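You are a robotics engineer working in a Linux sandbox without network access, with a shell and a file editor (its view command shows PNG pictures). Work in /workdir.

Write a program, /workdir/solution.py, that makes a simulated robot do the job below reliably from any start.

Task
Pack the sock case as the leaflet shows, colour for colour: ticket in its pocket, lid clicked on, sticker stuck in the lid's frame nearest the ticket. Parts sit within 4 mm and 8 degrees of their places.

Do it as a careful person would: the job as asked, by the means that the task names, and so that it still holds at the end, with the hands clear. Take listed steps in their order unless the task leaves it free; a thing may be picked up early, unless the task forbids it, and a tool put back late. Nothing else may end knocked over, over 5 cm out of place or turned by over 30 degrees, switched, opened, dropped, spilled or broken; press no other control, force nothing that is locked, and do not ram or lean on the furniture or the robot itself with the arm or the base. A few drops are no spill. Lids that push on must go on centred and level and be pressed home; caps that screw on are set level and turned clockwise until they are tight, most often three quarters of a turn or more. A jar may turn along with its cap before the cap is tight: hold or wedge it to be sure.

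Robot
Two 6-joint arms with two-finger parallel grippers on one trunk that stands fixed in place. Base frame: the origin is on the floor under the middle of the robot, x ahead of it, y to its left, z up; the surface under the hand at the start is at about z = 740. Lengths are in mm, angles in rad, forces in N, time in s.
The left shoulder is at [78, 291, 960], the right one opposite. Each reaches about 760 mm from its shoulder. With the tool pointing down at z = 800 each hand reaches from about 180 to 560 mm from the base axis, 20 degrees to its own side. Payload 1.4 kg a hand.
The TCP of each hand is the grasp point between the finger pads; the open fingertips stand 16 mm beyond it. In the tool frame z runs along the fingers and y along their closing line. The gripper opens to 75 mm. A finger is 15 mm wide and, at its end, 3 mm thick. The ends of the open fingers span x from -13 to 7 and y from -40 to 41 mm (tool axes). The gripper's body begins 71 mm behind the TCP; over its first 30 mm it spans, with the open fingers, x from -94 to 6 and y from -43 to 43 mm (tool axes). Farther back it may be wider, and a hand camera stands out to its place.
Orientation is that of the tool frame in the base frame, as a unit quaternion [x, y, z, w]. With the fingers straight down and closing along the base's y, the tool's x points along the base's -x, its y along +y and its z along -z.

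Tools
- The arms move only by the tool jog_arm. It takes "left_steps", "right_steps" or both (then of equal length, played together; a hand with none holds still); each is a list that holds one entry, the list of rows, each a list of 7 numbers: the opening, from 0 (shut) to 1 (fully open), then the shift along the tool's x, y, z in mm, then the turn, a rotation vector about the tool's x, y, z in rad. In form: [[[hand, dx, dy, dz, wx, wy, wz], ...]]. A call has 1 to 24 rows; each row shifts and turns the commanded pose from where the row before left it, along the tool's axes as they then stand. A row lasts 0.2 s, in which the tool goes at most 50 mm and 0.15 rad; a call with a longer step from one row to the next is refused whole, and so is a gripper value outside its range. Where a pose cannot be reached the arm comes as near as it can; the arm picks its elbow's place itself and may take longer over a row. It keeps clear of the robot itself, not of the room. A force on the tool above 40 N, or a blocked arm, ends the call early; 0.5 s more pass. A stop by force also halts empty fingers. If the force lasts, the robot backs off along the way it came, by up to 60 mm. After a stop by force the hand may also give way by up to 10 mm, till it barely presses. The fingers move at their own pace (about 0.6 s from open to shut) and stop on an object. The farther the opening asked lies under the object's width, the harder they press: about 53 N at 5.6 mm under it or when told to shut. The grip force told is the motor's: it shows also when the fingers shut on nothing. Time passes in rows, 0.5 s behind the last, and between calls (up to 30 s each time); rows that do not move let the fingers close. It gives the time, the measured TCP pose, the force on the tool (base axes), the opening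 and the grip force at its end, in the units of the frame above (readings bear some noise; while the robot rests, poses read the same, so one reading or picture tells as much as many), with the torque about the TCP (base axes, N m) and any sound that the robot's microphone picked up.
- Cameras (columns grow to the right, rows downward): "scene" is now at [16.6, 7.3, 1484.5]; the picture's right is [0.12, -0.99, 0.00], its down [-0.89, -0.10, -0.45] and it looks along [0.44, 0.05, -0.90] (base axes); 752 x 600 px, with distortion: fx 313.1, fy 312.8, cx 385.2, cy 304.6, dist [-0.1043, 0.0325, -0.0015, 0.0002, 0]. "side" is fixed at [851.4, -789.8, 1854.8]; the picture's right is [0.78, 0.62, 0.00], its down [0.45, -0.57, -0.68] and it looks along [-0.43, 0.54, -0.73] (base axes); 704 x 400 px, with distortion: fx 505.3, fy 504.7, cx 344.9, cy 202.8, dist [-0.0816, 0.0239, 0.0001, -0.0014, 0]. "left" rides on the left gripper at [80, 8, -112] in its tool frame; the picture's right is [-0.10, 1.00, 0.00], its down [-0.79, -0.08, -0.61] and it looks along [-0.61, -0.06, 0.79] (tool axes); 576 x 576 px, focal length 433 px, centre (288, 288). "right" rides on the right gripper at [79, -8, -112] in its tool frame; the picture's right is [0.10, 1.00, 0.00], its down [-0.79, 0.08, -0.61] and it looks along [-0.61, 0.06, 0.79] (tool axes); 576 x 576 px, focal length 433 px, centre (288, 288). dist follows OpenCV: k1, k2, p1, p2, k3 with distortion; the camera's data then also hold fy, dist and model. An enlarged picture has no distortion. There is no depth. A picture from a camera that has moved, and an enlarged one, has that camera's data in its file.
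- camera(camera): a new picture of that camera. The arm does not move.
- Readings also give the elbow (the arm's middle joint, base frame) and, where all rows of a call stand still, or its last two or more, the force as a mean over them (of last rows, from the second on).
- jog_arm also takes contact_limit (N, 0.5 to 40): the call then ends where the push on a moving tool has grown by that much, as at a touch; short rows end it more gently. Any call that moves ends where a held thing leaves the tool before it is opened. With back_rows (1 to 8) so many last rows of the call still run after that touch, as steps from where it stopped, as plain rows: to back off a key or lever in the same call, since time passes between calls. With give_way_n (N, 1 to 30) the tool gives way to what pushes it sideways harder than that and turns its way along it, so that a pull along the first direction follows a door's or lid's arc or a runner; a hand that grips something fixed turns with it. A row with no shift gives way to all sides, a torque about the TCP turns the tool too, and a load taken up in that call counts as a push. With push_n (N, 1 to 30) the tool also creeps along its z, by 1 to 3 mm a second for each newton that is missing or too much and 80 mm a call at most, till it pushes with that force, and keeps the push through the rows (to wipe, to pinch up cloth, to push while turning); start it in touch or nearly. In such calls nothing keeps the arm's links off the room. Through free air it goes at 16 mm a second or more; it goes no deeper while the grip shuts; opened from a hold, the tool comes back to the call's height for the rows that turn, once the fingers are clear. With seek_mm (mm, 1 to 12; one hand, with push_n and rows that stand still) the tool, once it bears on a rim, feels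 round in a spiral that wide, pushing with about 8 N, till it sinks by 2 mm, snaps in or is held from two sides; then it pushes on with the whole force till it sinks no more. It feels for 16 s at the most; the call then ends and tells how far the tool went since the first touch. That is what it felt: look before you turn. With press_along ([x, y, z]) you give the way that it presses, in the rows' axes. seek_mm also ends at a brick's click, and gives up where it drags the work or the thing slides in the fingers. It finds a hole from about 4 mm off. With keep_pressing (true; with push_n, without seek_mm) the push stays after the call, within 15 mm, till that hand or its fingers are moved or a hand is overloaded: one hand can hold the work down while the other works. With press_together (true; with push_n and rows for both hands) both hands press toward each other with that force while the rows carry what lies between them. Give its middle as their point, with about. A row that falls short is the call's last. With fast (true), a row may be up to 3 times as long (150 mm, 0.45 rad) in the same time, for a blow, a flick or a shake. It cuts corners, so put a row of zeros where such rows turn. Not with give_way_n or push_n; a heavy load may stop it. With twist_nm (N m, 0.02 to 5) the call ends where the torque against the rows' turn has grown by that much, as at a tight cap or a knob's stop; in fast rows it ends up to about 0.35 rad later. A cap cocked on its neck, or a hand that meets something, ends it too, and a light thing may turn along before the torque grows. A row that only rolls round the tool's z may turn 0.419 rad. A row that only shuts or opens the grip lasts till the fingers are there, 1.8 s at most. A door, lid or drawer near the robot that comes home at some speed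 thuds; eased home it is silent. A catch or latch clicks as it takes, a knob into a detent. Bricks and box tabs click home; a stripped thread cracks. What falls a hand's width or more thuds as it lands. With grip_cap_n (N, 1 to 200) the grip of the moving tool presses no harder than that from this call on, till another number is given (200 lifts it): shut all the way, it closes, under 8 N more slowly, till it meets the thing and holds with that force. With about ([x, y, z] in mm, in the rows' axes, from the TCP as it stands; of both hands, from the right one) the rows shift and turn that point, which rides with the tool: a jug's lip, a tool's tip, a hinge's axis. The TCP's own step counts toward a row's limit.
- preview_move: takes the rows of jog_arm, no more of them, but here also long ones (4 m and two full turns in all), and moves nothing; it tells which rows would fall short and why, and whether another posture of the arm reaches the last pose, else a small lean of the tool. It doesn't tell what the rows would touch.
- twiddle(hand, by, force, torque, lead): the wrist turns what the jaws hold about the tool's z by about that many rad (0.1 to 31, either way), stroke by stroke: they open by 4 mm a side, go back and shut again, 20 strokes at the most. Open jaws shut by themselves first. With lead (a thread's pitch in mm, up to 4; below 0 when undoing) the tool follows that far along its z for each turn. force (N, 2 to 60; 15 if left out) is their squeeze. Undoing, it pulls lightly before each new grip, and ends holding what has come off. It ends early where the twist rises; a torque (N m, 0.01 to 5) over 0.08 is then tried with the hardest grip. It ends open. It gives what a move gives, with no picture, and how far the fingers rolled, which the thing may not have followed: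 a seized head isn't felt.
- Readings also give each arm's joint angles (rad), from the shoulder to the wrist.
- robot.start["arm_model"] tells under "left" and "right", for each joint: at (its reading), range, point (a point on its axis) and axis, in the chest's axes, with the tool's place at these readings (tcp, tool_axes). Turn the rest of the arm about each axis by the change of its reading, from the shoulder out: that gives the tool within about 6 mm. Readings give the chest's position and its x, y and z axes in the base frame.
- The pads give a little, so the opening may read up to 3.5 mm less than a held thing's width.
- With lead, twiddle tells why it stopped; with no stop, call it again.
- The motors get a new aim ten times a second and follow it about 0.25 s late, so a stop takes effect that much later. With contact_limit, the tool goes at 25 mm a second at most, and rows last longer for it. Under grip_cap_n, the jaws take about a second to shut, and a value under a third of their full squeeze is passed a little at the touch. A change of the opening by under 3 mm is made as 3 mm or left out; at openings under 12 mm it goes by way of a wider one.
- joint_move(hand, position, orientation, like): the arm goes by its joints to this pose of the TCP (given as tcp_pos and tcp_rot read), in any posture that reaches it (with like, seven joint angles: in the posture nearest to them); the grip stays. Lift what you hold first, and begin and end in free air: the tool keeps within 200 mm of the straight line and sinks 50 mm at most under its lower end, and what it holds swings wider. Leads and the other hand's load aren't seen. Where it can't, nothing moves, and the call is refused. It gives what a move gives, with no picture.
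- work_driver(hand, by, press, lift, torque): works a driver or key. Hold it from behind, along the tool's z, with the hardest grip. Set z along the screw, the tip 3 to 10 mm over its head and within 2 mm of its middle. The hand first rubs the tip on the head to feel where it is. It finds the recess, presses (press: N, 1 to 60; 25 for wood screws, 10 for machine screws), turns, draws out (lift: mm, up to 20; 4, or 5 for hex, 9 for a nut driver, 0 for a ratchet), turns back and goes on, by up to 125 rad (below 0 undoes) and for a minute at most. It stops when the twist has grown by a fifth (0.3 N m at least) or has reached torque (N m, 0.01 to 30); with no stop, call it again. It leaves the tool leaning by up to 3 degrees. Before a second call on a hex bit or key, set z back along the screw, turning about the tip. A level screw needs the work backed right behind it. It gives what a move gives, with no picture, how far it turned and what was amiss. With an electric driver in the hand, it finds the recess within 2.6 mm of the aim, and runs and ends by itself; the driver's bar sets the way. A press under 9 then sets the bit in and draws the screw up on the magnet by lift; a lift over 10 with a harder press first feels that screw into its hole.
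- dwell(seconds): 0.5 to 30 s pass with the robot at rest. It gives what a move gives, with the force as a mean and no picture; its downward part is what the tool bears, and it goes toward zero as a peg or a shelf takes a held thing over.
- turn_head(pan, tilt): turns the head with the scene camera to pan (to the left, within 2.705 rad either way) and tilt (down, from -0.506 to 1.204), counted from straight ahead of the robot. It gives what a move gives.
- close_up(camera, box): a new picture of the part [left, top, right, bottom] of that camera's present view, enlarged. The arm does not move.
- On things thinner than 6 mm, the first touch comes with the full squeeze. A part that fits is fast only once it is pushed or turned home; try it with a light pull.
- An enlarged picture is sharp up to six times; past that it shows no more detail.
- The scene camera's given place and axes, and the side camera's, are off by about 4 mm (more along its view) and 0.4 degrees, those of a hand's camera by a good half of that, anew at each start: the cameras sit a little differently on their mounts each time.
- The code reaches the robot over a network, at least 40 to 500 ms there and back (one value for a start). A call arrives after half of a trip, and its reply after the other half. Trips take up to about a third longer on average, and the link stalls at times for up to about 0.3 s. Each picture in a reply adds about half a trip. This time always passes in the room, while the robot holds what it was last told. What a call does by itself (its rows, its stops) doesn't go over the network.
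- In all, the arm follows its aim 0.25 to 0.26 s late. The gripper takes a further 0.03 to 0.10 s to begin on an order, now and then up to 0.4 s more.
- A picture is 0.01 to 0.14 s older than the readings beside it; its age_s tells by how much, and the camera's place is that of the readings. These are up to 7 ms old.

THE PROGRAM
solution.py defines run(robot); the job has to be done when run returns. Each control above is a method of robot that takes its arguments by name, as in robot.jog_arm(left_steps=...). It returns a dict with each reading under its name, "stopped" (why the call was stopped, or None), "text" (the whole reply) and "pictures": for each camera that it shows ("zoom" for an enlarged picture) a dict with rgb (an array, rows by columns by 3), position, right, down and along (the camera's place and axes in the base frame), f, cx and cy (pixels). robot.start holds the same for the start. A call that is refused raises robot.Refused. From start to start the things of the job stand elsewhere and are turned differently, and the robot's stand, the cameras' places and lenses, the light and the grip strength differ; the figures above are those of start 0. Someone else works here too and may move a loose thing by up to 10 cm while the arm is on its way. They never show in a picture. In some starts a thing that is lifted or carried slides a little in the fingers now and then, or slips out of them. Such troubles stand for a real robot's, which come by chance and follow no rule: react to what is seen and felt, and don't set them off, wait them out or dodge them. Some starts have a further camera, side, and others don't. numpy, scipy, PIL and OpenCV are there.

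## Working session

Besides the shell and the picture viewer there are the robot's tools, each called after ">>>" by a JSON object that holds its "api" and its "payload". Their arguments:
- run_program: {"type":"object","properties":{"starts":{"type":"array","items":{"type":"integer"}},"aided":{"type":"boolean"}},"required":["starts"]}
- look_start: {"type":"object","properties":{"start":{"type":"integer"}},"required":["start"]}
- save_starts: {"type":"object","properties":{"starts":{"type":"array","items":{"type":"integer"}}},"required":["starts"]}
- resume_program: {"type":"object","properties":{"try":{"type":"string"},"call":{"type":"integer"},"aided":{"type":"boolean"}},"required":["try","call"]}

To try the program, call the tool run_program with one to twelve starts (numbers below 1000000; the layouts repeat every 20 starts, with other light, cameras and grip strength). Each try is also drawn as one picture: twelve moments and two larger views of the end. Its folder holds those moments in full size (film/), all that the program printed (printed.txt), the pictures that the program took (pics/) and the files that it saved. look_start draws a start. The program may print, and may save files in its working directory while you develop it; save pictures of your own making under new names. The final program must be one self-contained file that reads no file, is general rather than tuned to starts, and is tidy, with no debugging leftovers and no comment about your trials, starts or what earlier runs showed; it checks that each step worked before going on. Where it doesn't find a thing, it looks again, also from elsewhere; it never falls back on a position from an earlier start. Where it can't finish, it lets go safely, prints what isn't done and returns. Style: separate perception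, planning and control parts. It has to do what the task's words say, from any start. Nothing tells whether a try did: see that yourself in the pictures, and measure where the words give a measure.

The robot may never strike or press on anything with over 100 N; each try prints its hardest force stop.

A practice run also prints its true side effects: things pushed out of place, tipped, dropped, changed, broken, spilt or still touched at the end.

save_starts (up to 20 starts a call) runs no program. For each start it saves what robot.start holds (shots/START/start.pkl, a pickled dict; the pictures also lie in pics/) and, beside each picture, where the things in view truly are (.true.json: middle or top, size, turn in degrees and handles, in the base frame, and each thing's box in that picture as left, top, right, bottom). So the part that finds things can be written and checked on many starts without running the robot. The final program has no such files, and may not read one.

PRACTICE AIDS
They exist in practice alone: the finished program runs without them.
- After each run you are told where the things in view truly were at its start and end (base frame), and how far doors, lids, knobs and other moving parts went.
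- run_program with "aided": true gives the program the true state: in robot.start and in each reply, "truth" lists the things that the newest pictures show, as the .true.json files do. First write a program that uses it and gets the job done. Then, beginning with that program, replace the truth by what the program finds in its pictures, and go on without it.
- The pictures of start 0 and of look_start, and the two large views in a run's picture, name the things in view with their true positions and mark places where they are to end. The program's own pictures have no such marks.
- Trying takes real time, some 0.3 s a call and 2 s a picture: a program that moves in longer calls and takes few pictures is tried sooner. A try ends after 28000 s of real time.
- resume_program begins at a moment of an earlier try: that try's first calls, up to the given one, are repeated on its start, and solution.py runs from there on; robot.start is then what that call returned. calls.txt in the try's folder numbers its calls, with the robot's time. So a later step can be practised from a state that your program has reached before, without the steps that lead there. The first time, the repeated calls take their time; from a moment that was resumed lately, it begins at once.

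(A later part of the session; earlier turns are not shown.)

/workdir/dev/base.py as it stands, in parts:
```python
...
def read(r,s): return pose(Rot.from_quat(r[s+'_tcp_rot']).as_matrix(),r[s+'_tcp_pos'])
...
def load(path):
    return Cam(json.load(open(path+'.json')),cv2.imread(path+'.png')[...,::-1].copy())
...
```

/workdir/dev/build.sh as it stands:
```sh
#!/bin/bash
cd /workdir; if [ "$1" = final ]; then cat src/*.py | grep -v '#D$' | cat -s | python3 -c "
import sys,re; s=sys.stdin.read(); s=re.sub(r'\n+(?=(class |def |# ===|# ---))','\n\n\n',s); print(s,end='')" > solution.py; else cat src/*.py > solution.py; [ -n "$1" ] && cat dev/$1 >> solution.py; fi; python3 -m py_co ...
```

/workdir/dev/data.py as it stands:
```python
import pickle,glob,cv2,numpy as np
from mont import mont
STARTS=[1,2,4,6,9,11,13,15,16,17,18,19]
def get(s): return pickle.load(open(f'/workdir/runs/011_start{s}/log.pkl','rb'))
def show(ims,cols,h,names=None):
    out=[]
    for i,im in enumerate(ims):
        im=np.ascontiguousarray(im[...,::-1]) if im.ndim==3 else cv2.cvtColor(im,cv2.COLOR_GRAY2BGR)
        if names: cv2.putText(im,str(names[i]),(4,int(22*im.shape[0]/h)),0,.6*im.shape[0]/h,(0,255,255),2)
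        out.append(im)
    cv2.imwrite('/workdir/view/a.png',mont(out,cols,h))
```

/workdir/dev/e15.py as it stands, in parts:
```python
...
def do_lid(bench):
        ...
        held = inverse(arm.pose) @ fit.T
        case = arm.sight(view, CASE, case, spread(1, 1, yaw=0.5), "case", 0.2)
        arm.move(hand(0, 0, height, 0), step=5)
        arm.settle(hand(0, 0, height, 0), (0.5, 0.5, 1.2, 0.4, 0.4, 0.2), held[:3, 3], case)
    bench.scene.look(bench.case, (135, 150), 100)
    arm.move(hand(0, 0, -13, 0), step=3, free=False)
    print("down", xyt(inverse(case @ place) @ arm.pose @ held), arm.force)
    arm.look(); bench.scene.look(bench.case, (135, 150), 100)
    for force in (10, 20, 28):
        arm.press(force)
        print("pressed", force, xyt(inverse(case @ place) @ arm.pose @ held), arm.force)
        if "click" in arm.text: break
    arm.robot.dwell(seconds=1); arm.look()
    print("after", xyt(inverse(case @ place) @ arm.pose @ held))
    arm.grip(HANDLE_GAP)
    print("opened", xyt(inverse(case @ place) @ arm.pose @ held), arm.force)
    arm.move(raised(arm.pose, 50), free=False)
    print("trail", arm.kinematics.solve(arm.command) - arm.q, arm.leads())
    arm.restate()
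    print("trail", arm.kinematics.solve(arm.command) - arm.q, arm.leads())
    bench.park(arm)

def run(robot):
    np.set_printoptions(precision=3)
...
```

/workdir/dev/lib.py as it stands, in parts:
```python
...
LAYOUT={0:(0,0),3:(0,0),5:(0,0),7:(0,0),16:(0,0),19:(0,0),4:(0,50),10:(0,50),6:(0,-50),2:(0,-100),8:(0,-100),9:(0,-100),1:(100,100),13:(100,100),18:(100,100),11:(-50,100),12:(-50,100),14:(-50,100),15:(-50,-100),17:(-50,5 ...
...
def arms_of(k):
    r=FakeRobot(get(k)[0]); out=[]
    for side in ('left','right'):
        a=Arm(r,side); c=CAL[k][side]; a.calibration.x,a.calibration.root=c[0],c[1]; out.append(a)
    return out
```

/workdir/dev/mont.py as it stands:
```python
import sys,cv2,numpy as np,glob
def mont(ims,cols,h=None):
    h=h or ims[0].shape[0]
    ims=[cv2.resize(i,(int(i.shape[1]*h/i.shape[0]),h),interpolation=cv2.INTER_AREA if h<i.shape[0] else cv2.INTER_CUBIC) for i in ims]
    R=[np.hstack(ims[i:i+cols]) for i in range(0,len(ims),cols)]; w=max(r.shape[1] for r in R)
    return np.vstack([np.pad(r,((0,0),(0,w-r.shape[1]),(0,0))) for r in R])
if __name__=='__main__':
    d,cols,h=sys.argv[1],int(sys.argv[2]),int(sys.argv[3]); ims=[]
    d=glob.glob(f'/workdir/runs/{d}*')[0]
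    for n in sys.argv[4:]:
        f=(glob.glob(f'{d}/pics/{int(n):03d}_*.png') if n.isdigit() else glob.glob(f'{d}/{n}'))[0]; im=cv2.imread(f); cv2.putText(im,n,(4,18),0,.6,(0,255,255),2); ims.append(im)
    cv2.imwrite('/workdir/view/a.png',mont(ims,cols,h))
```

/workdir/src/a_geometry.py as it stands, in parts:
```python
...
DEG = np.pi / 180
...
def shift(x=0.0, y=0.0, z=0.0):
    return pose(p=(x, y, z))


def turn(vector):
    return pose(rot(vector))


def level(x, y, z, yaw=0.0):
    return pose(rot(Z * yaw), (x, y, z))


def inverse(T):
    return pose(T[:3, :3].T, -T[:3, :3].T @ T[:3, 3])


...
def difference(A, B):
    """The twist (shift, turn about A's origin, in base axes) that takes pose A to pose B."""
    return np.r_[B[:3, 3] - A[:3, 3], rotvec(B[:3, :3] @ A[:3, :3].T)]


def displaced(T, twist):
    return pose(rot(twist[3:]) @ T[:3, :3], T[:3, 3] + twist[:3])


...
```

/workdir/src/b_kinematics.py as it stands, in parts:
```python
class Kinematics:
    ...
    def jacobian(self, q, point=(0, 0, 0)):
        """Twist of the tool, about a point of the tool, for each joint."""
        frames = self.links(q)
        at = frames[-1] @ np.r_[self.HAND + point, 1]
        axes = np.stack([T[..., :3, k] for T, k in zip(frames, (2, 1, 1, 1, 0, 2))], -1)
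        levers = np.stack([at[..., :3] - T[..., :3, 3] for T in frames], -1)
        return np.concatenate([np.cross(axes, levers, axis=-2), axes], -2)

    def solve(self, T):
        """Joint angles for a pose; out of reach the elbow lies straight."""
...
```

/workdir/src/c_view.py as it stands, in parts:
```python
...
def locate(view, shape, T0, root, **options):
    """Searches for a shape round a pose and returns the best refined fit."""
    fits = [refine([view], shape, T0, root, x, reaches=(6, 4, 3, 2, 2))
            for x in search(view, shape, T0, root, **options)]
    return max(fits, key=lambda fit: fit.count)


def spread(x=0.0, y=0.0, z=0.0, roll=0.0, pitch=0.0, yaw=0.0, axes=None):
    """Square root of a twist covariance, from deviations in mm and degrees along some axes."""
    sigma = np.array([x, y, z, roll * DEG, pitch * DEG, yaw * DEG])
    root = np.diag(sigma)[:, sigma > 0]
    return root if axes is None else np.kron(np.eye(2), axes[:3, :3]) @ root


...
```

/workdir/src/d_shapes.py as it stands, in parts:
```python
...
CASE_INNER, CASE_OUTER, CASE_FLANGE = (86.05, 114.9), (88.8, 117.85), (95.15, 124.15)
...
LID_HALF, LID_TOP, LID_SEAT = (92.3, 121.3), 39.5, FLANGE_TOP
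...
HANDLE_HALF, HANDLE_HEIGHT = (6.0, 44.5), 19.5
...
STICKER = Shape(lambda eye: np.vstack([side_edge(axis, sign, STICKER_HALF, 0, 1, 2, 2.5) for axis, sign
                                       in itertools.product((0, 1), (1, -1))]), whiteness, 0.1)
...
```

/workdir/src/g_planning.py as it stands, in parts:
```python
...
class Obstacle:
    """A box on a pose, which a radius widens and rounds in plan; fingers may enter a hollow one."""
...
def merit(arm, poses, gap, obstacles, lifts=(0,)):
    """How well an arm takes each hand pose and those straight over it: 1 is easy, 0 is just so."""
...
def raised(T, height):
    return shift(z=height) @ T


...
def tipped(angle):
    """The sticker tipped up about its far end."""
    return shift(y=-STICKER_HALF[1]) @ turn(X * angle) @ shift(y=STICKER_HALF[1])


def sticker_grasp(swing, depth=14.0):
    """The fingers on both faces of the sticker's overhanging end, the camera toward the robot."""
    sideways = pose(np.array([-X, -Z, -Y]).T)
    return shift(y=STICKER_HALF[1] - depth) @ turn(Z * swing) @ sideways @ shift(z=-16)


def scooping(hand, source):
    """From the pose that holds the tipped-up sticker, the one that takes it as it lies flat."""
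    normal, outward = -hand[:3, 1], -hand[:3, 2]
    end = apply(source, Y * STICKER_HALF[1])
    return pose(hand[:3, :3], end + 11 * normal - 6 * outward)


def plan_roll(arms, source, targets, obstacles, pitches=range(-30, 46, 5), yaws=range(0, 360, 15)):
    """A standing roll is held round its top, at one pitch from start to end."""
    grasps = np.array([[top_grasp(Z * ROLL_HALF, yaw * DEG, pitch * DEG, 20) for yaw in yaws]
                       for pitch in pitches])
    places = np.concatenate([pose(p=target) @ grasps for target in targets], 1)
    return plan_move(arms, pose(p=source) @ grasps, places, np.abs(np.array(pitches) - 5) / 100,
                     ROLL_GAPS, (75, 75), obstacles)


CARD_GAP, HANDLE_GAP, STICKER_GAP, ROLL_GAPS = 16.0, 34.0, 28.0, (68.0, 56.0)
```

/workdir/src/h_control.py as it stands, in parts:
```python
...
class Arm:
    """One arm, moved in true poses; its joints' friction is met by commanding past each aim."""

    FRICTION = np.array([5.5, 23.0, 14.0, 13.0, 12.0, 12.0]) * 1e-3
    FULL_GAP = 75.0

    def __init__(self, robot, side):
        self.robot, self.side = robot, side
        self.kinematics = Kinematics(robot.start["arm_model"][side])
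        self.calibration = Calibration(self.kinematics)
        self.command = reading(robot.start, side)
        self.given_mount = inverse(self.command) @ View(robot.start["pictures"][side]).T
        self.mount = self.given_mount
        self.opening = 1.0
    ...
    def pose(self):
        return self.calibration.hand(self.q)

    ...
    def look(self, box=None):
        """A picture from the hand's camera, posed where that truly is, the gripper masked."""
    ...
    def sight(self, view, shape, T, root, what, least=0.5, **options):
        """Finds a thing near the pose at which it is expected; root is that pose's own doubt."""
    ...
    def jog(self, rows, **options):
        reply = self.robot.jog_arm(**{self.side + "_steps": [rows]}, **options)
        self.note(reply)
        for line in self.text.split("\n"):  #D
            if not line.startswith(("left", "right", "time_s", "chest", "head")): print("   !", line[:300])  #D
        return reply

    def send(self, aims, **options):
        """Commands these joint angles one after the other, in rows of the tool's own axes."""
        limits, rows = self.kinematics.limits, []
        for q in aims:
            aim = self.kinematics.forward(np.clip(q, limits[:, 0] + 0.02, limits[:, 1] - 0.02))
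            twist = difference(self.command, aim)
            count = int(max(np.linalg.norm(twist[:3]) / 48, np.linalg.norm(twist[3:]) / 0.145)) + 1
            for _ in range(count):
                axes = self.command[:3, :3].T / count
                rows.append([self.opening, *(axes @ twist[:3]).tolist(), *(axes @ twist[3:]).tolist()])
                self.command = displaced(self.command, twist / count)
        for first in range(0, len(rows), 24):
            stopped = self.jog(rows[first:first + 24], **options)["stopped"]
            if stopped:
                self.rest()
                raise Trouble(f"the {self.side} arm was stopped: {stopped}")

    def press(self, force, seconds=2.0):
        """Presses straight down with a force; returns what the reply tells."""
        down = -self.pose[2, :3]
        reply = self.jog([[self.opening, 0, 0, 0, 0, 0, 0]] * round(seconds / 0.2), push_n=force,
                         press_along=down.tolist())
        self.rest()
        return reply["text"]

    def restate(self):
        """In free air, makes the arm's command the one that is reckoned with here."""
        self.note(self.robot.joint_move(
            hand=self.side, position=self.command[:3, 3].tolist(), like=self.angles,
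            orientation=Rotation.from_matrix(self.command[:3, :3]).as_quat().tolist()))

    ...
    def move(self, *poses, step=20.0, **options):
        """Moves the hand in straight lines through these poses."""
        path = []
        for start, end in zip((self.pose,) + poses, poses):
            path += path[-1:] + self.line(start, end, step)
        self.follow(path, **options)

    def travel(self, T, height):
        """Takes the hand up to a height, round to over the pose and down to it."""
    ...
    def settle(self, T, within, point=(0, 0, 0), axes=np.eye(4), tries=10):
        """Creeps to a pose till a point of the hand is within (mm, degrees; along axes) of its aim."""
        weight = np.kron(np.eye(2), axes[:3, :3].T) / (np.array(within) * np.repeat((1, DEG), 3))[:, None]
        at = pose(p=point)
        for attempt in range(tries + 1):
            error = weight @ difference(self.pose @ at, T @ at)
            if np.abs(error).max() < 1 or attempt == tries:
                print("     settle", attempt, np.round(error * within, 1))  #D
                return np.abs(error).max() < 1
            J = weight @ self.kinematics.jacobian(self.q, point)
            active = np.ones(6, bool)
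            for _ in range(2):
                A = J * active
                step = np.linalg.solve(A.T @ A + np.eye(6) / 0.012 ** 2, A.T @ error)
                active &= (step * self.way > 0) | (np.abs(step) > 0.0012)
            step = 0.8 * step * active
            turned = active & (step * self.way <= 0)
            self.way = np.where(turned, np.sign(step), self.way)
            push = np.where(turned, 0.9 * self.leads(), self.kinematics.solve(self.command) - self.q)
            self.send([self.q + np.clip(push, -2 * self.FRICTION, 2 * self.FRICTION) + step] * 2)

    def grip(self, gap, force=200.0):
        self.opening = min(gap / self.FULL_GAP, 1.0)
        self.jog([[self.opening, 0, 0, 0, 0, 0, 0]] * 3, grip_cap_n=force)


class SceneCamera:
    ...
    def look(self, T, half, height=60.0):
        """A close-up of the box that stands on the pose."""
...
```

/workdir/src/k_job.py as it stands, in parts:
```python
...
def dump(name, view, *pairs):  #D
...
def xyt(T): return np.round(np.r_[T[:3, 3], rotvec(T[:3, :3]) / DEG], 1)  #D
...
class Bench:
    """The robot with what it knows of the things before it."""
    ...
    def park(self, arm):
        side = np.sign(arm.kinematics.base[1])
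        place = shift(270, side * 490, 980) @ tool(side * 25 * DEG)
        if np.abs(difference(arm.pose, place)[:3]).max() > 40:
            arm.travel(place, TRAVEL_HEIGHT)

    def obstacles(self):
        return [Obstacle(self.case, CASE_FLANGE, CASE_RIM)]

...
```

View /workdir/view/a.png

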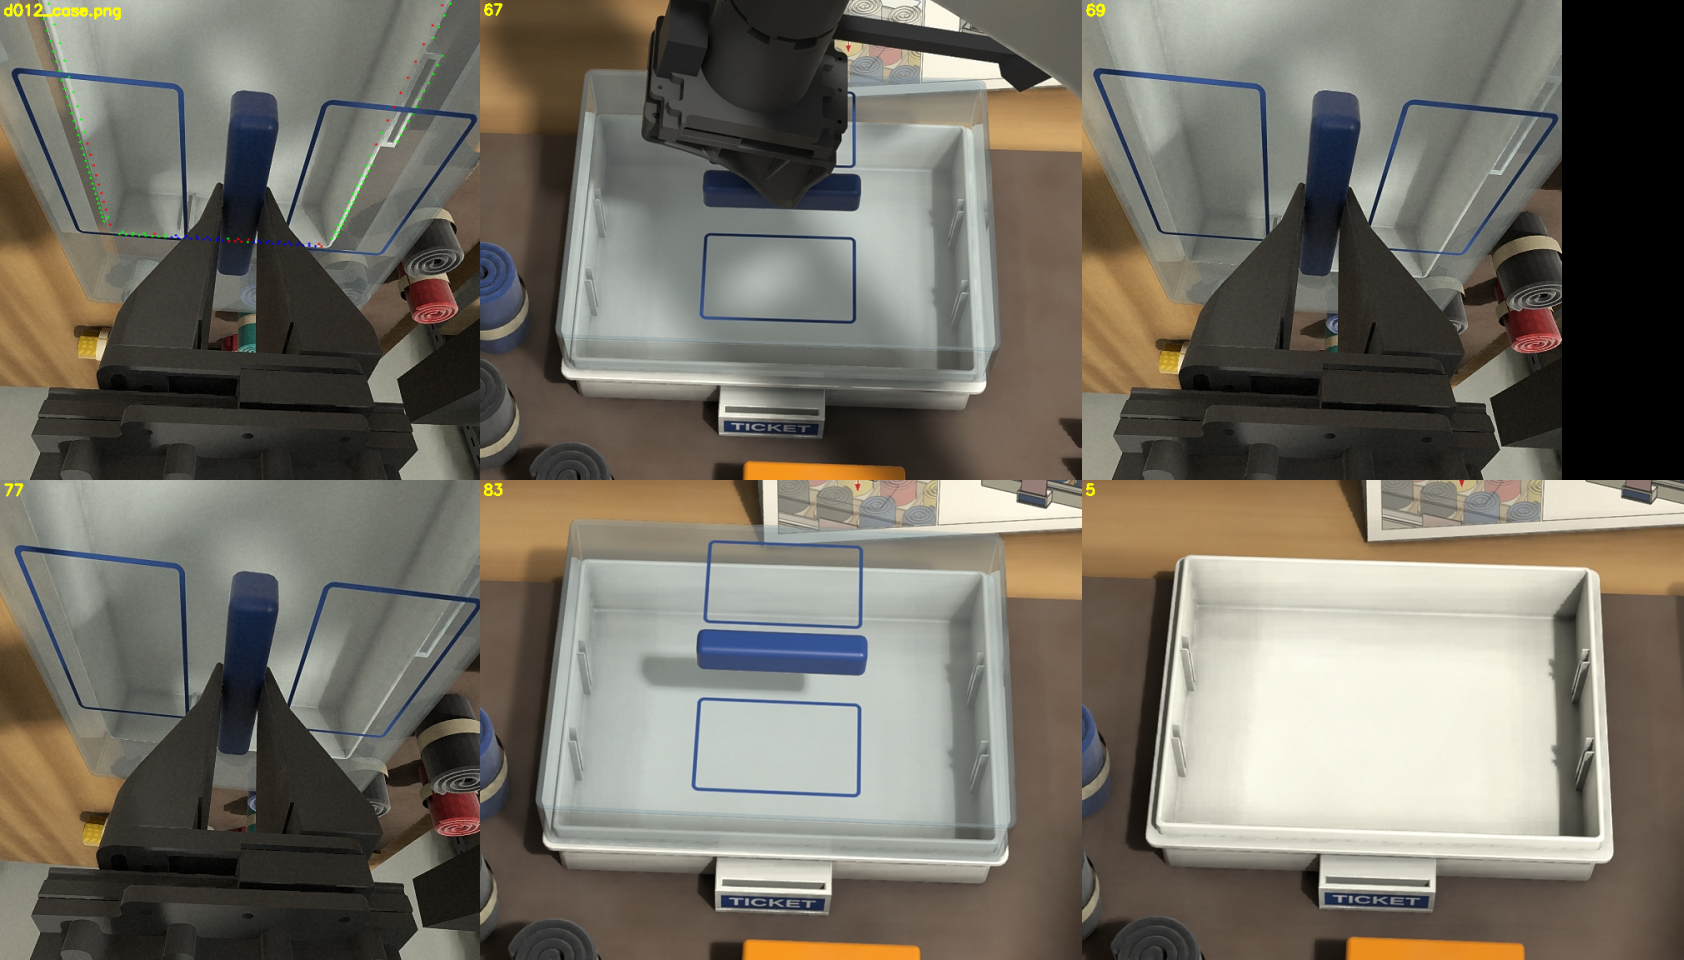

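```bash
cd /workdir && cat > dev/e16.py <<'E'
import pickle
class Proxy:
    def __init__(s, robot, start): s._r, s.start = robot, start
    def __getattr__(s, k): return getattr(s._r, k)
def restore(robot, start, path):
    bench = Bench(Proxy(robot, pickle.load(open(f"/workdir/shots/{start}/start.pkl", "rb"))))
    d = pickle.load(open(path, "rb"))
    for side in ("left", "right"):
        arm = getattr(bench, side); c = d[side].pop("calibration")
        arm.__dict__.update({k: v for k, v in d[side].items() if k not in ("robot", "kinematics")})
        arm.calibration.__dict__.update({k: v for k, v in c.items() if k != "kinematics"})
    bench.scene.correction, bench.case = d["scene"]["correction"], d["case"]
    return bench
LOG = []
_note = Arm.note
def note(self, reply):
    _note(self, reply)
    if hasattr(self, "command"): LOG.append((self.side, self.kinematics.solve(self.command), self.q, np.r_[self.force, reply[self.side + "_torque"]], self.kinematics.jacobian(self.q)))
    pickle.dump(LOG, open("log.pkl", "wb"))
Arm.note = note
def run(robot):
    bench = restore(robot, 16, "/workdir/runs/015_start16/lid.pkl")
    arm, case = bench.left, bench.case
    guess = case @ shift(263 - 457, 7, 51)
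    view = bench.scene.look(guess @ shift(z=-50), (60, 80))
    fit = locate(view, STICKER, guess, spread(4, 4, yaw=3)); source = fit.T
    print("sticker", xyt(source), fit.share)
    grasp = sticker_grasp(0)
    up = source @ tipped(38 * DEG) @ grasp
    low = scooping(up, source)
    print(merit(arm, np.array([up, low, raised(low @ shift(z=-35), 20)]), 40, bench.obstacles()))
    arm.grip(40)
    arm.travel(raised(low @ shift(z=-35), 25), 930)
    source = arm.sight(arm.look(), STICKER, source, spread(2, 2, 1, yaw=1), "sticker", 0.2)
    up = source @ tipped(38 * DEG) @ grasp
    low = scooping(up, source)
    arm.move(low @ shift(z=-25), low, step=6)
    arm.settle(low, (2, 1.2, 1.2, 1.5, 1.5, 1.5))
    def pics(): arm.look(); bench.scene.look(guess @ shift(z=-50), (70, 100), 100)
    pics()
    arm.grip(0, 4.0); print("gap", arm.gap); pics()
    arm.move(displaced(low, difference(low, up) / 2), step=4, free=False); print("gap", arm.gap); pics()
    arm.move(raised(up, 3), step=4, free=False); print("gap", arm.gap)
    arm.grip(0, 20.0); print("gap", arm.gap); pics()
    arm.move(raised(up, 40), step=8); pics()
    target = case @ shift(-52, 0, LID_SEAT + LID_TOP)
    def hand(tilt, height): return raised(target @ tipped(tilt * DEG) @ grasp, height)
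    arm.travel(hand(30, 12), 900)
    def pics(): arm.look(); bench.scene.look(target @ shift(z=-20), (70, 100), 70)
    arm.settle(hand(30, 12), (1, 1, 1.2, 1, 1, 1)); pics()
    arm.move(hand(30, -2), step=3, free=False); pics()
    arm.grip(16); pics()
    P = hand(30, -2)
    arm.move(raised(P, -14) @ shift(z=-3), step=3, free=False); pics()
    arm.move(shift(y=25) @ raised(P, -14) @ shift(z=-3), step=3, free=False); pics()
    arm.move(raised(arm.pose, 50)); pics()
E
dev/build.sh e16.py
```

```text
(no output)
```

>>> {"api": "resume_program", "payload": {"try": "015_start16", "call": 67}}

```text
start 16: the program ran to its end; ended at 203 s after 58 calls; force stops 1, the hardest at 59 N; side effects: none; picture: runs/016_start16/film.png
truly, at the start (base frame, mm): long divider middle [346.0, -310.0, 774.0], turned -90.0 degrees; long divider middle [321.0, -310.0, 774.0], turned -90.0 degrees; short divider middle [296.0, -310.0, 774.0], turned -90.0 degrees; short divider middle [271.0, -310.0, 774.0], turned -90.0 degrees; short divider middle [246.0, -310.0, 774.0], turned -90.0 degrees; pink ticket middle [221.0, -310.0, 786.0], turned -90.0 degrees; teal rolled face cloth middle [320.0, 246.0, 782.0], turned -90.0 degrees; white rolled face cloth middle [535.0, 233.0, 782.0], turned -142.0 degrees; white rolled face cloth middle [488.0, 418.0, 782.0], turned 180.0 degrees; teal rolled face cloth middle [403.0, 297.0, 782.0], turned -51.0 degrees; red sock roll middle [421.0, 418.0, 782.0], turned -159.0 degrees; yellow sock roll middle [287.0, 350.0, 782.0], turned 97.0 degrees; red sock roll middle [245.0, 181.0, 782.0], turned -100.0 degrees; yellow sock roll middle [618.0, 422.0, 764.0], turned -95.0 degrees; black sock roll middle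 [338.0, 161.0, 782.0], turned -5.0 degrees; black sock roll middle [288.0, 98.0, 782.0], turned -1.0 degrees
truly, at the end (base frame, mm): long divider middle [346.0, -310.0, 774.0], turned -90.0 degrees; long divider middle [321.0, -310.0, 774.0], turned -90.0 degrees; short divider middle [296.0, -310.0, 774.0], turned -90.0 degrees; short divider middle [271.0, -310.0, 774.0], turned -90.0 degrees; short divider middle [246.0, -310.0, 774.0], turned -90.0 degrees; pink ticket middle [221.0, -310.0, 786.0], turned -90.0 degrees; teal rolled face cloth middle [320.0, 246.0, 782.0], turned -90.0 degrees; white rolled face cloth middle [535.0, 233.0, 782.0], turned -142.0 degrees; white rolled face cloth middle [488.0, 418.0, 782.0], turned 180.0 degrees; teal rolled face cloth middle [403.0, 297.0, 782.0], turned -51.0 degrees; red sock roll middle [421.0, 418.0, 782.0], turned -159.0 degrees; yellow sock roll middle [287.0, 350.0, 782.0], turned 96.0 degrees; red sock roll middle [245.0, 181.0, 782.0], turned -100.0 degrees; yellow sock roll middle [618.0, 422.0, 764.0], turned -95.0 degrees; black sock roll middle [338.0, 161.0, 782.0], turned -5.0 degrees; black sock roll middle [307.0, 55.0, 773.0], turned 0.0 degrees
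sticker [268.2   2.1 800.    0.    0.    0.3] 0.5
[ 1.   -0.43  1.  ]
   ! stops so far: 1, the hardest at 59 N
   ! stops so far: 1, the hardest at 59 N
   sight sticker 1.0 83 [-3.9 -2.2 -0.1 -0.6  0.3  0.2]
   ! stops so far: 1, the hardest at 59 N
   ! stops so far: 1, the hardest at 59 N
   ! stops so far: 1, the hardest at 59 N
   ! stops so far: 1, the hardest at 59 N
   ! stops so far: 1, the hardest at 59 N
   ! stops so far: 1, the hardest at 59 N
   ! stops so far: 1, the hardest at 59 N
   ! stops so far: 1, the hardest at 59 N
   ! stops so far: 1, the hardest at 59 N
   ! stops so far: 1, the hardest at 59 N
   ! stops so far: 1, the hardest at 59 N
     settle 10 [ -7.9  11.6 -28.2  10.2   0.1   3.2]
   ! stops so far: 1, the hardest at 59 N
gap 0.0
   ! stops so far: 1, the hardest at 59 N
gap 0.0
   ! stops so far: 1, the hardest at 59 N
gap 0.0
   ! stops so far: 1, the hardest at 59 N
gap 0.0
   ! stops so far: 1, the hardest at 59 N
   ! stops so far: 1, the hardest at 59 N
   ! stops so far: 1, the hardest at 59 N
   ! stops so far: 1, the hardest at 59 N
   ! stops so far: 1, the hardest at 59 N
   ! stops so far: 1, the hardest at 59 N
   ! stops so far: 1, the hardest at 59 N
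   ! stops so far: 1, the hardest at 59 N
   ! stops so far: 1, the hardest at 59 N
   ! stops so far: 1, the hardest at 59 N
   ! stops so far: 1, the hardest at 59 N
   ! stops so far: 1, the hardest at 59 N
     settle 10 [-2.   0.5 -0.2 -2.4  0.7 -0.7]
   ! stops so far: 1, the hardest at 59 N
   ! stops so far: 1, the hardest at 59 N
   ! stops so far: 1, the hardest at 59 N
   ! stops so far: 1, the hardest at 59 N
   ! stops so far: 1, the hardest at 59 N
```

```bash
cd /workdir && ls runs/016_*/pics | grep png | tr '\n' ' '
```

```text
086_zoom.png 090_left.png 103_left.png 104_zoom.png 107_left.png 108_zoom.png 110_left.png 111_zoom.png 114_left.png 115_zoom.png 118_left.png 119_zoom.png 132_left.png 133_zoom.png 135_left.png 136_zoom.png 139_left.png 140_zoom.png 142_left.png 143_zoom.png 145_left.png 146_zoom.png 148_left.png 149_zoom.png 
```

```bash
cd /workdir && python3 dev/mont.py 016 4 380 86 90 103 104 108 132 133 149
```

```text
(no output)
```

View /workdir/view/a.png

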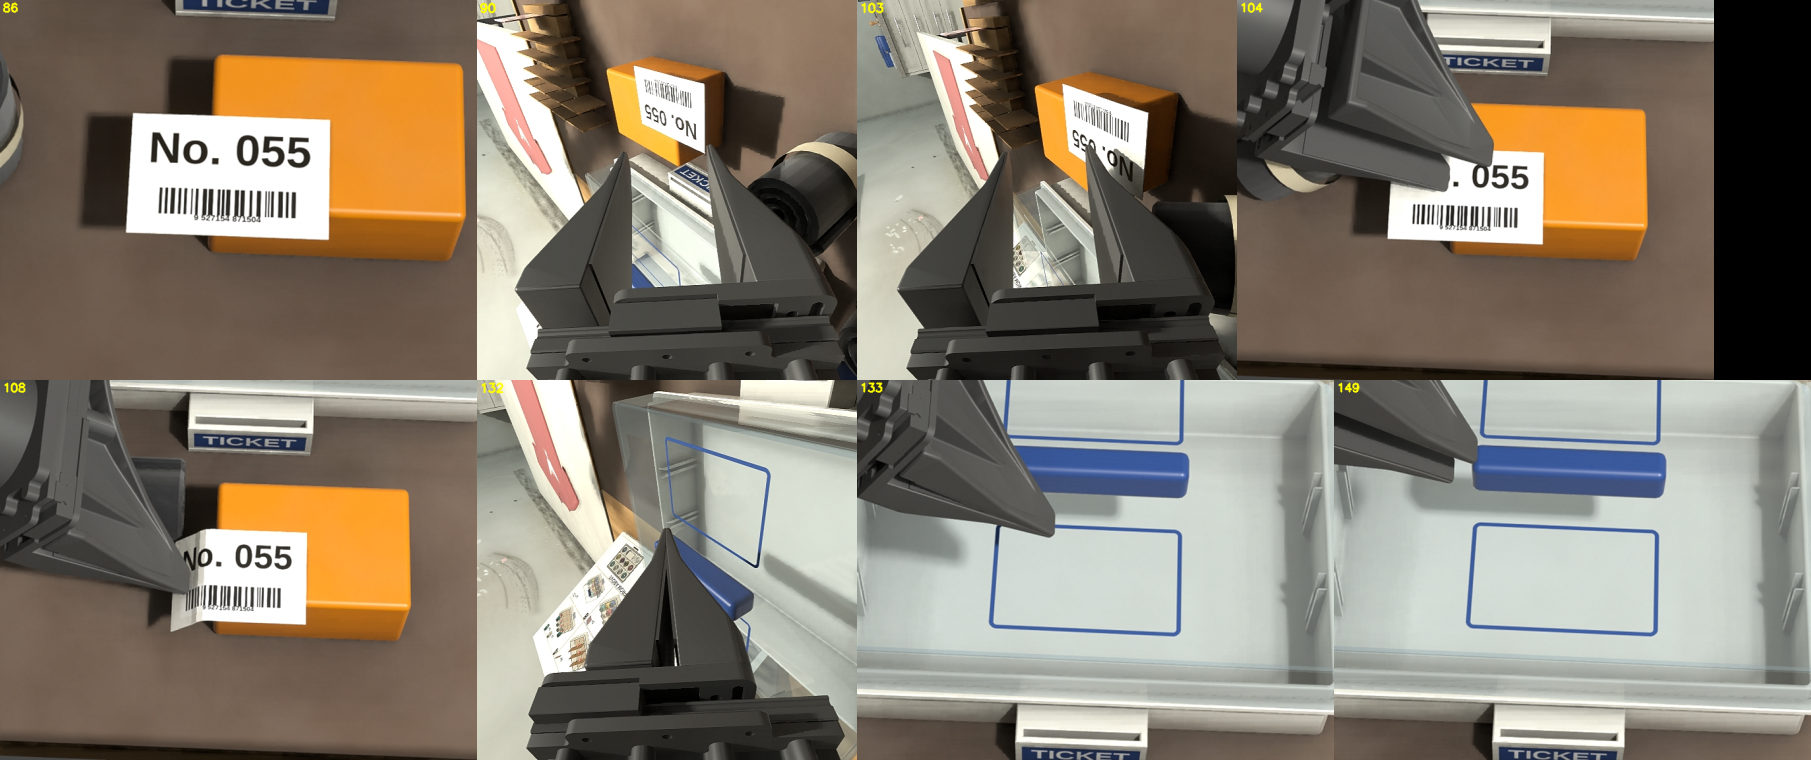

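```bash
cd /workdir && python3 dev/mont.py 016 4 380 107 108 111 119; cd dev; cat > t2.py <<'E'
from lib import *
L=pickle.load(open(glob.glob('/workdir/runs/016*/log.pkl')[0],'rb'))
D=np.array([c-q for s,c,q,w,J in L]); T=np.array([J.T@(w*[1,1,1,1000,1000,1000]) for s,c,q,w,J in L])/1000
np.set_printoptions(precision=3)
for j in range(6):
    A=np.c_[D[:,j],np.ones(len(D))]; x=np.linalg.lstsq(A,T[:,j],rcond=None)[0]; print(j,x,np.std(A@x-T[:,j]),D[:,j].min(),D[:,j].max())
E
python3 t2.py
```

```text
0 [-46.907  -0.152] 0.46214153154122206 -0.015902061478924978 0.02011711769489294
1 [-54.16    0.235] 0.6996875886106688 -0.026083041377250593 0.08373249476868416
2 [-53.145   0.98 ] 0.5656112262341534 0.0 0.056242237263372186
3 [-11.018  -0.235] 0.25621045897933153 -0.04386506844941551 0.06500569458177652
4 [-12.152   0.526] 0.35887449614990397 -0.10252986674486819 0.06596604936323558
5 [-9.476  0.01 ] 0.16510981292790122 -0.02005879370760455 0.035744840476863216
```

View /workdir/view/a.png

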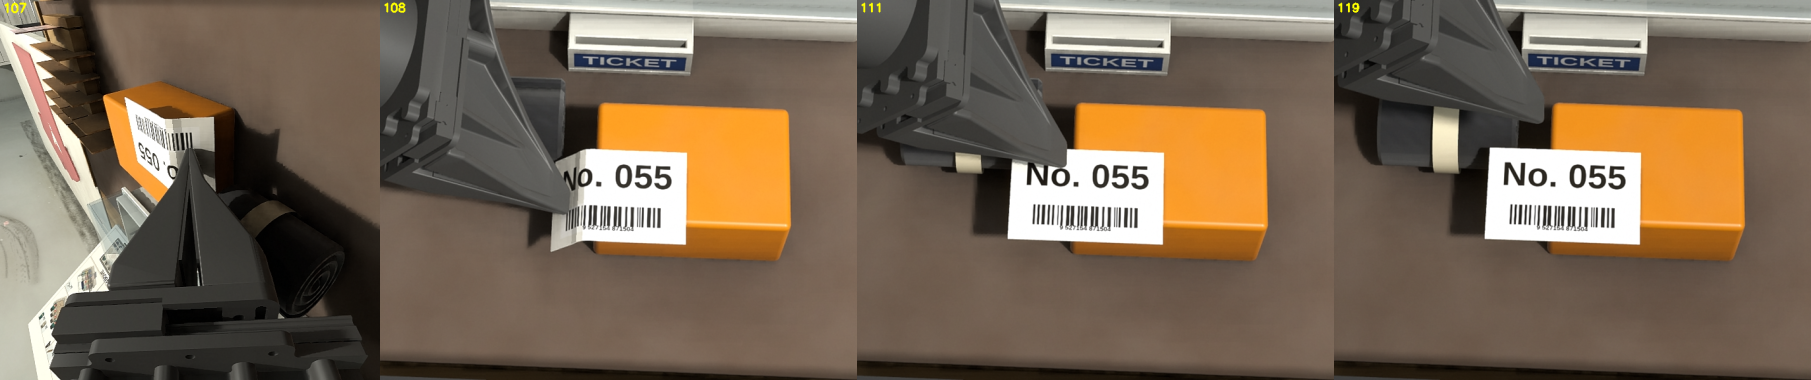

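```bash
cd /workdir && python3 - <<'E'
p='/workdir/src/h_control.py'; s=open(p).read()
a=s.index('    def press(self'); b=s.index('    def restate')
s=s[:a]+'''    def press(self, limit, point=(0, 0, 0), until=None):
        """Presses straight down, harder and harder, till a sound is heard or the force is reached."""
        start, heard = self.q.copy(), False
        bend = -self.kinematics.jacobian(start, point)[2] / self.STIFFNESS
        for force in np.arange(6.0, 2 * limit, 4.0):
            self.send([start + bend * (force - 2), start + bend * force])
            print("   press", force, self.force, xyt(inverse(self.calibration.hand(start)) @ self.pose))  #D
            heard = until is not None and any(sound in self.text for sound in until)
            if heard or np.linalg.norm(self.force) > limit:
                break
        self.way = np.zeros(6)
        self.send([start + bend * force * share for share in (0.7, 0.4, 0.2, 0, 0)])
        return heard

'''+s[b:]
s=s.replace('''    FULL_GAP = 75.0
''','''    STIFFNESS = np.array([55.0, 55.0, 55.0, 11.0, 11.0, 10.0]) * 1e3
    FULL_GAP = 75.0
''')
s=s.replace('''        at = pose(p=point)
''','''        at = pose(p=point)
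        trace = []  #D
''').replace('''            if np.abs(error).max() < 1 or attempt == tries:
''','''            trace.append((np.round(error * within, 1), np.round(1e3 * (self.kinematics.solve(self.command) - self.q)), self.force))  #D
            if np.abs(error).max() < 1 or attempt == tries:
                if attempt >= 6: [print("        ", *t) for t in trace]  #D
''').replace('"time_s", "chest", "head"))','"time_s", "chest", "head", "stops so far"))')
open(p,'w').write(s)
s=open('/workdir/dev/e15.py').read()
a=s.index('    for force in (10, 20, 28):'); b=s.index('    bench.park(arm)\n\ndef run')
s=s[:a]+'''    print("snap", arm.press(34, until=("snap", "click")))
    print("after", xyt(inverse(case @ place) @ arm.pose @ held), arm.force)
    arm.grip(HANDLE_GAP)
    arm.move(raised(arm.pose, 50), free=False)
'''+s[b:]
e=open('/workdir/dev/e16.py').read()
s+=e[e.index('LOG = []'):e.index('def run')]
open('/workdir/dev/e17.py','w').write(s)
E
dev/build.sh e17.py; cd dev; cat > feas2.py <<'E'
from lib import *
L,R=arms_of(16)
L.calibration.x[:]=0
for dx,dy in sorted(set(LAYOUT.values())):
    case=level(457+dx,-11+dy,749); st=case@shift(263-457,7,51); c=shift(-35,-30)@case if dx>0 else case
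    obs=[Obstacle(c,CASE_FLANGE,76.2),Obstacle(c@shift(z=76),HANDLE_HALF,20),Obstacle(c@shift(-106),(3,28),69)]
    tg=c@shift(-52,0,LID_SEAT+LID_TOP)
    row=[]
    for swing in (-15,0,15):
        g=sticker_grasp(swing*DEG); A=np.arange(5,81,1)
        m=merit(L,np.array([scooping(st@tipped(a*DEG)@g,st) for a in A]),36,obs,(0,40))
        m2=merit(L,np.array([raised(tg@tipped(a*DEG)@g,-56*np.sin(a*DEG)+6) for a in A]),10,obs,(0,40))
        row.append('sw%+d: '%swing+' / '.join('%d-%d'%(A[x>.4][0],A[x>.4][-1]) if (x>.4).any() else '--' for x in (m,m2)))
    print((dx,dy),'   '.join(row))
E
python3 feas2.py
```

```text
(-50, -100) sw-15: -- / --   sw+0: 58-80 / 74-76   sw+15: -- / --
(-50, 50) sw-15: -- / 80-80   sw+0: 58-80 / 74-80   sw+15: -- / --
(-50, 100) sw-15: -- / 80-80   sw+0: 58-80 / 74-80   sw+15: -- / --
(0, -100) sw-15: -- / --   sw+0: 57-80 / --   sw+15: -- / --
(0, -50) sw-15: -- / --   sw+0: 57-80 / 74-76   sw+15: -- / --
(0, 0) sw-15: -- / --   sw+0: 57-80 / 74-80   sw+15: -- / --
(0, 50) sw-15: -- / --   sw+0: 57-80 / 74-80   sw+15: -- / --
(100, 100) sw-15: -- / --   sw+0: 10-80 / 74-78   sw+15: 8-80 / --
```

>>> {"api": "run_program", "payload": {"starts": [6]}}

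```text
start 6: the program ran to its end; ended at 121 s after 66 calls; force stops 0; side effects: none; picture: runs/017_start6/film.png
truly, at the start (base frame, mm): long divider middle [346.0, -360.0, 774.0], turned -90.0 degrees; long divider middle [321.0, -360.0, 774.0], turned -90.0 degrees; short divider middle [296.0, -360.0, 774.0], turned -90.0 degrees; short divider middle [271.0, -360.0, 774.0], turned -90.0 degrees; short divider middle [246.0, -360.0, 774.0], turned -90.0 degrees; pink ticket middle [221.0, -360.0, 786.0], turned -90.0 degrees; teal rolled face cloth middle [320.0, 196.0, 782.0], turned -90.0 degrees; white rolled face cloth middle [425.0, 269.0, 782.0], turned -106.0 degrees; white rolled face cloth middle [510.0, 360.0, 782.0], turned 4.0 degrees; teal rolled face cloth middle [241.0, 220.0, 782.0], turned 16.0 degrees; red sock roll middle [243.0, 139.0, 782.0], turned 165.0 degrees; yellow sock roll middle [319.0, 267.0, 782.0], turned 131.0 degrees; red sock roll middle [415.0, 360.0, 782.0], turned -168.0 degrees; yellow sock roll middle [243.0, 295.0, 782.0], turned -171.0 degrees; black sock roll middle [543.0, 111.0, 782.0], turned 157.0 degrees; black sock roll middle [271.0, 29.0, 782.0], turned -46.0 degrees
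truly, at the end (base frame, mm): long divider middle [346.0, -360.0, 774.0], turned -90.0 degrees; long divider middle [321.0, -360.0, 774.0], turned -90.0 degrees; short divider middle [296.0, -360.0, 774.0], turned -90.0 degrees; short divider middle [271.0, -360.0, 774.0], turned -90.0 degrees; short divider middle [246.0, -360.0, 774.0], turned -90.0 degrees; pink ticket middle [221.0, -360.0, 786.0], turned -90.0 degrees; teal rolled face cloth middle [320.0, 196.0, 782.0], turned -90.0 degrees; white rolled face cloth middle [425.0, 269.0, 782.0], turned -106.0 degrees; white rolled face cloth middle [510.0, 360.0, 782.0], turned 4.0 degrees; teal rolled face cloth middle [241.0, 220.0, 782.0], turned 16.0 degrees; red sock roll middle [243.0, 139.0, 782.0], turned 165.0 degrees; yellow sock roll middle [319.0, 267.0, 782.0], turned 131.0 degrees; red sock roll middle [415.0, 360.0, 782.0], turned -168.0 degrees; yellow sock roll middle [243.0, 295.0, 782.0], turned -171.0 degrees; black sock roll middle [543.0, 111.0, 782.0], turned 157.0 degrees; black sock roll middle [271.0, 29.0, 782.0], turned -46.0 degrees
2.4 -2.7 -2.8]
  cal [374.5 -53.2 895.9] 0.84 174 [-3.6  4.9 -1.3  0.3 -0.1  0.1]
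  cal [ 448.1 -153.8  911.2] 0.79 170 [ 6.6 -3.9 -0.3  0.5 -1.1 -0.2]
  cal [382.4 -95.9 895.9] 0.89 187 [-0.6  0.6  0.9  0.   0.1  0.1]
  fingers [ 4.8 -0.7 -3.2] 0.85
  offsets [-0.467  0.672  0.525  2.494  0.232 -3.261]
KEPT cal 60.4
lid [ 461.2 -369.   749.     0.     0.     0.1] 0.98
merit 1.0 [  0.    2.6  60.4 124.7 124.7  -5.4] [  0.   -0.   36.7  -0.   -0.  180. ]
   sight lid 0.75 141 [-6.9 -4.6 -3.2 -0.3  0.7  0.3]
     settle 0 [ 0.3  0.2 -0.8 -0.3  0.  -0.2]
gap 15.5
   held 1.0 165 [-0.3 -0.4 -1.6 -0.3  0.1 -0.3] [0.103 0.147 0.276]
   sight case 0.73 107 [ 0.8  2.7 -0.3  0.5 -0.3  0.1]
     settle 1 [-0.4 -0.4  0.   0.  -0.2 -0.1]
   held 1.0 166 [-0. -0. -0. -0. -0.  0.] [0.102 0.144 0.276]
   sight case 0.72 83 [-0.4  0.7 -0.1 -0.1 -0.2  0.1]
         [ 0.2  0.2  2.2  0.1 -0.2 -0.2] [  4. -30.  16. -11.  13.  -6.] [8.3 5.9 0.6]
         [ 1.   0.4  1.9  0.1 -0.2 -0.2] [  4. -29.  10.  11.  14.  10.] [8.1 4.1 0.8]
         [-0.6 -0.1 -2.3 -0.  -0.  -0. ] [  4. -31.  -3.  -1.  14.  10.] [-2.2 -1.  -4. ]
         [ 1.6  0.8  3.   0.3 -0.7  0. ] [  4.   6.  14. -12.  16.  10.] [-4.2 -2.7 -0.5]
         [ 1.3  0.6  1.7  0.3 -0.5  0. ] [  4. -24.  14. -14.  16.   9.] [ 1.1  0.7 -1.7]
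         [-1.  -0.2  1.6  0.2 -0.1  0.1] [  4. -29.  17. -11.  14.   7.] [6.8 4.  0.1]
         [ 0.4 -0.6  1.9  0.2 -0.3 -0.1] [  3. -32.  17.   9.  -6.  -7.] [6.9 5.4 0.1]
         [ 0.5 -0.7  1.8  0.2 -0.3 -0.1] [  3. -36.  19.   9.  -6.  -7.] [ 8.2  5.4 -0.5]
         [ 0.2  1.2  1.8  0.2 -0.4  0.1] [ -3. -39.  18.   8.  -6.  -8.] [ 4.4  3.  -1.7]
         [ 2.1  0.2  1.4  0.2 -0.5  0.1] [  1. -37.  12.  10.  -5. -10.] [ 8.4  5.1 -0.2]
         [-0.7 -0.3 -0.6  0.   0.2 -0. ] [  1. -34. -19.  -6.  10.  -9.] [-0.7 -0.9 -4.1]
     settle 10 [-0.7 -0.3 -0.6  0.   0.2 -0. ]
down [ 0.1 -0.8 10.1  0.3  0.4  0.1] [ 5.6  3.6 10.4]
   press 6.0 [-4.1 -4.9  5.7] [ 1.5  0.5  0.4 -0.2  0.  -0. ]
   press 10.0 [-0.8 -0.5 11.9] [ 1.2  0.9  2.  -0.2 -0.1 -0.1]
   press 14.0 [-2.3 -0.9 17.6] [ 1.4  1.3  3.2 -0.4  0.1 -0.1]
   press 18.0 [-3.  -2.1 21.7] [ 1.   1.7  4.5 -0.6  0.1 -0.1]
   press 22.0 [-0.7 -0.1 27.4] [ 1.9  3.4  8.5 -1.2  0.6  0. ]
   press 26.0 [-1.6 -1.3 31.6] [ 3.4  4.3 12.5 -1.7  0.9 -0. ]
   press 30.0 [ 2.1  0.8 37.3] [ 3.3  4.6 14.  -1.7  0.9  0.1]
snap False
after [ 0.9  0.4 11.9  0.6  0.4 -0.1] [-7.7 -6.  -2.1]
case [455.1 -60.4 749.    0.    0.    0.2] 0.78
KEPT lid 120.8
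```

```bash
cd /workdir && python3 - <<'E'
p='/workdir/src/h_control.py'; s=open(p).read()
s=s.replace('''    def send(self, aims, **options):
        """Commands these joint angles one after the other, in rows of the tool's own axes."""
        limits, rows = self.kinematics.limits, []
        for q in aims:
''','''    def send(self, aims, gap=None, **options):
        """Commands these joint angles in turn, as rows; the fingers go evenly to the gap."""
        limits, rows = self.kinematics.limits, []
        first, last = self.opening, self.opening if gap is None else gap / self.FULL_GAP
        for k, q in enumerate(aims):
            self.opening = first + (last - first) * min((k + 1) / max(len(aims) - 2, 1), 1)
''')
open(p,'w').write(s)
p='/workdir/src/g_planning.py'; s=open(p).read()
a=s.index('def scooping'); b=s.index('def plan_roll')
s=s[:a]+'''def scooping(sticker, tilt, y, z, gap):
    """The hand, tilted from level, with its lower fingertip at y and z of the sticker's frame."""
    sideways = pose(np.array([-X, -Z, -Y]).T)
    return sticker @ shift(0, y, z) @ turn(X * tilt) @ sideways @ shift(0, -gap / 2, -16)


'''+s[b:]
open(p,'w').write(s)
e=open('/workdir/dev/e16.py').read()
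a=e.index('    grasp = sticker_grasp(0)')
e=e[:a]+'''    tilt = 60 * DEG
    def hand(y, z, gap): return scooping(source, tilt, y, z, gap)
    print(merit(arm, np.array([hand(27, -14, 50), hand(45, 15, 50)]), 50, bench.obstacles()))
    arm.grip(50)
    arm.travel(hand(48, 22, 50), 930)
    source = arm.sight(arm.look(), STICKER, source, spread(2, 2, 1, yaw=1), "sticker", 0.2)
    arm.move(hand(44, 8, 50), hand(31, -14, 50), step=5)
    arm.settle(hand(28, -14, 50), (2, 1.2, 1.2, 1.5, 1.5, 1.5))
    def pics(): arm.look(); bench.scene.look(guess @ shift(z=-50), (70, 100), 100)
    pics()
    arm.move(hand(22, 0, 30), step=4, gap=30, free=False, grip_cap_n=20); print("gap", arm.gap, xyt(inverse(hand(22, 0, 30)) @ arm.pose)); pics()
    arm.move(hand(15, 7, 0), step=4, gap=0, free=False); arm.grip(0, 20); print("gap", arm.gap, xyt(inverse(hand(15, 7, 0)) @ arm.pose)); pics()
    arm.move(hand(4, 25, 0), step=4, free=False); print(arm.force); pics()
    arm.move(hand(-6, 44, 0), hand(0, 75, 0), step=4, free=False); print(arm.force); pics()
    target = case @ shift(-52, 0, LID_SEAT + LID_TOP)
    def hand(tilt, free, up=0): return scooping(target, tilt * DEG, 20 - free * (1 - np.cos(tilt * DEG)), free * np.sin(tilt * DEG) + up, 0)
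    arm.travel(hand(30, 55, 12), 900)
    def pics(): arm.look(); bench.scene.look(target @ shift(z=-20), (70, 100), 70)
    arm.settle(hand(30, 55, 12), (1, 1, 1.5, 1, 1, 1)); pics()
    arm.move(hand(30, 55, -2), step=3, free=False); pics()
    arm.move(hand(30, 20, 0), step=3, free=False); pics()
    arm.grip(14); pics()
    arm.move(shift(y=25) @ hand(30, 20, 4), step=3, free=False); pics()
    arm.move(raised(arm.pose, 50)); pics()
'''
open('/workdir/dev/e18.py','w').write(e)
E
dev/build.sh e18.py
```

```text
(no output)
```

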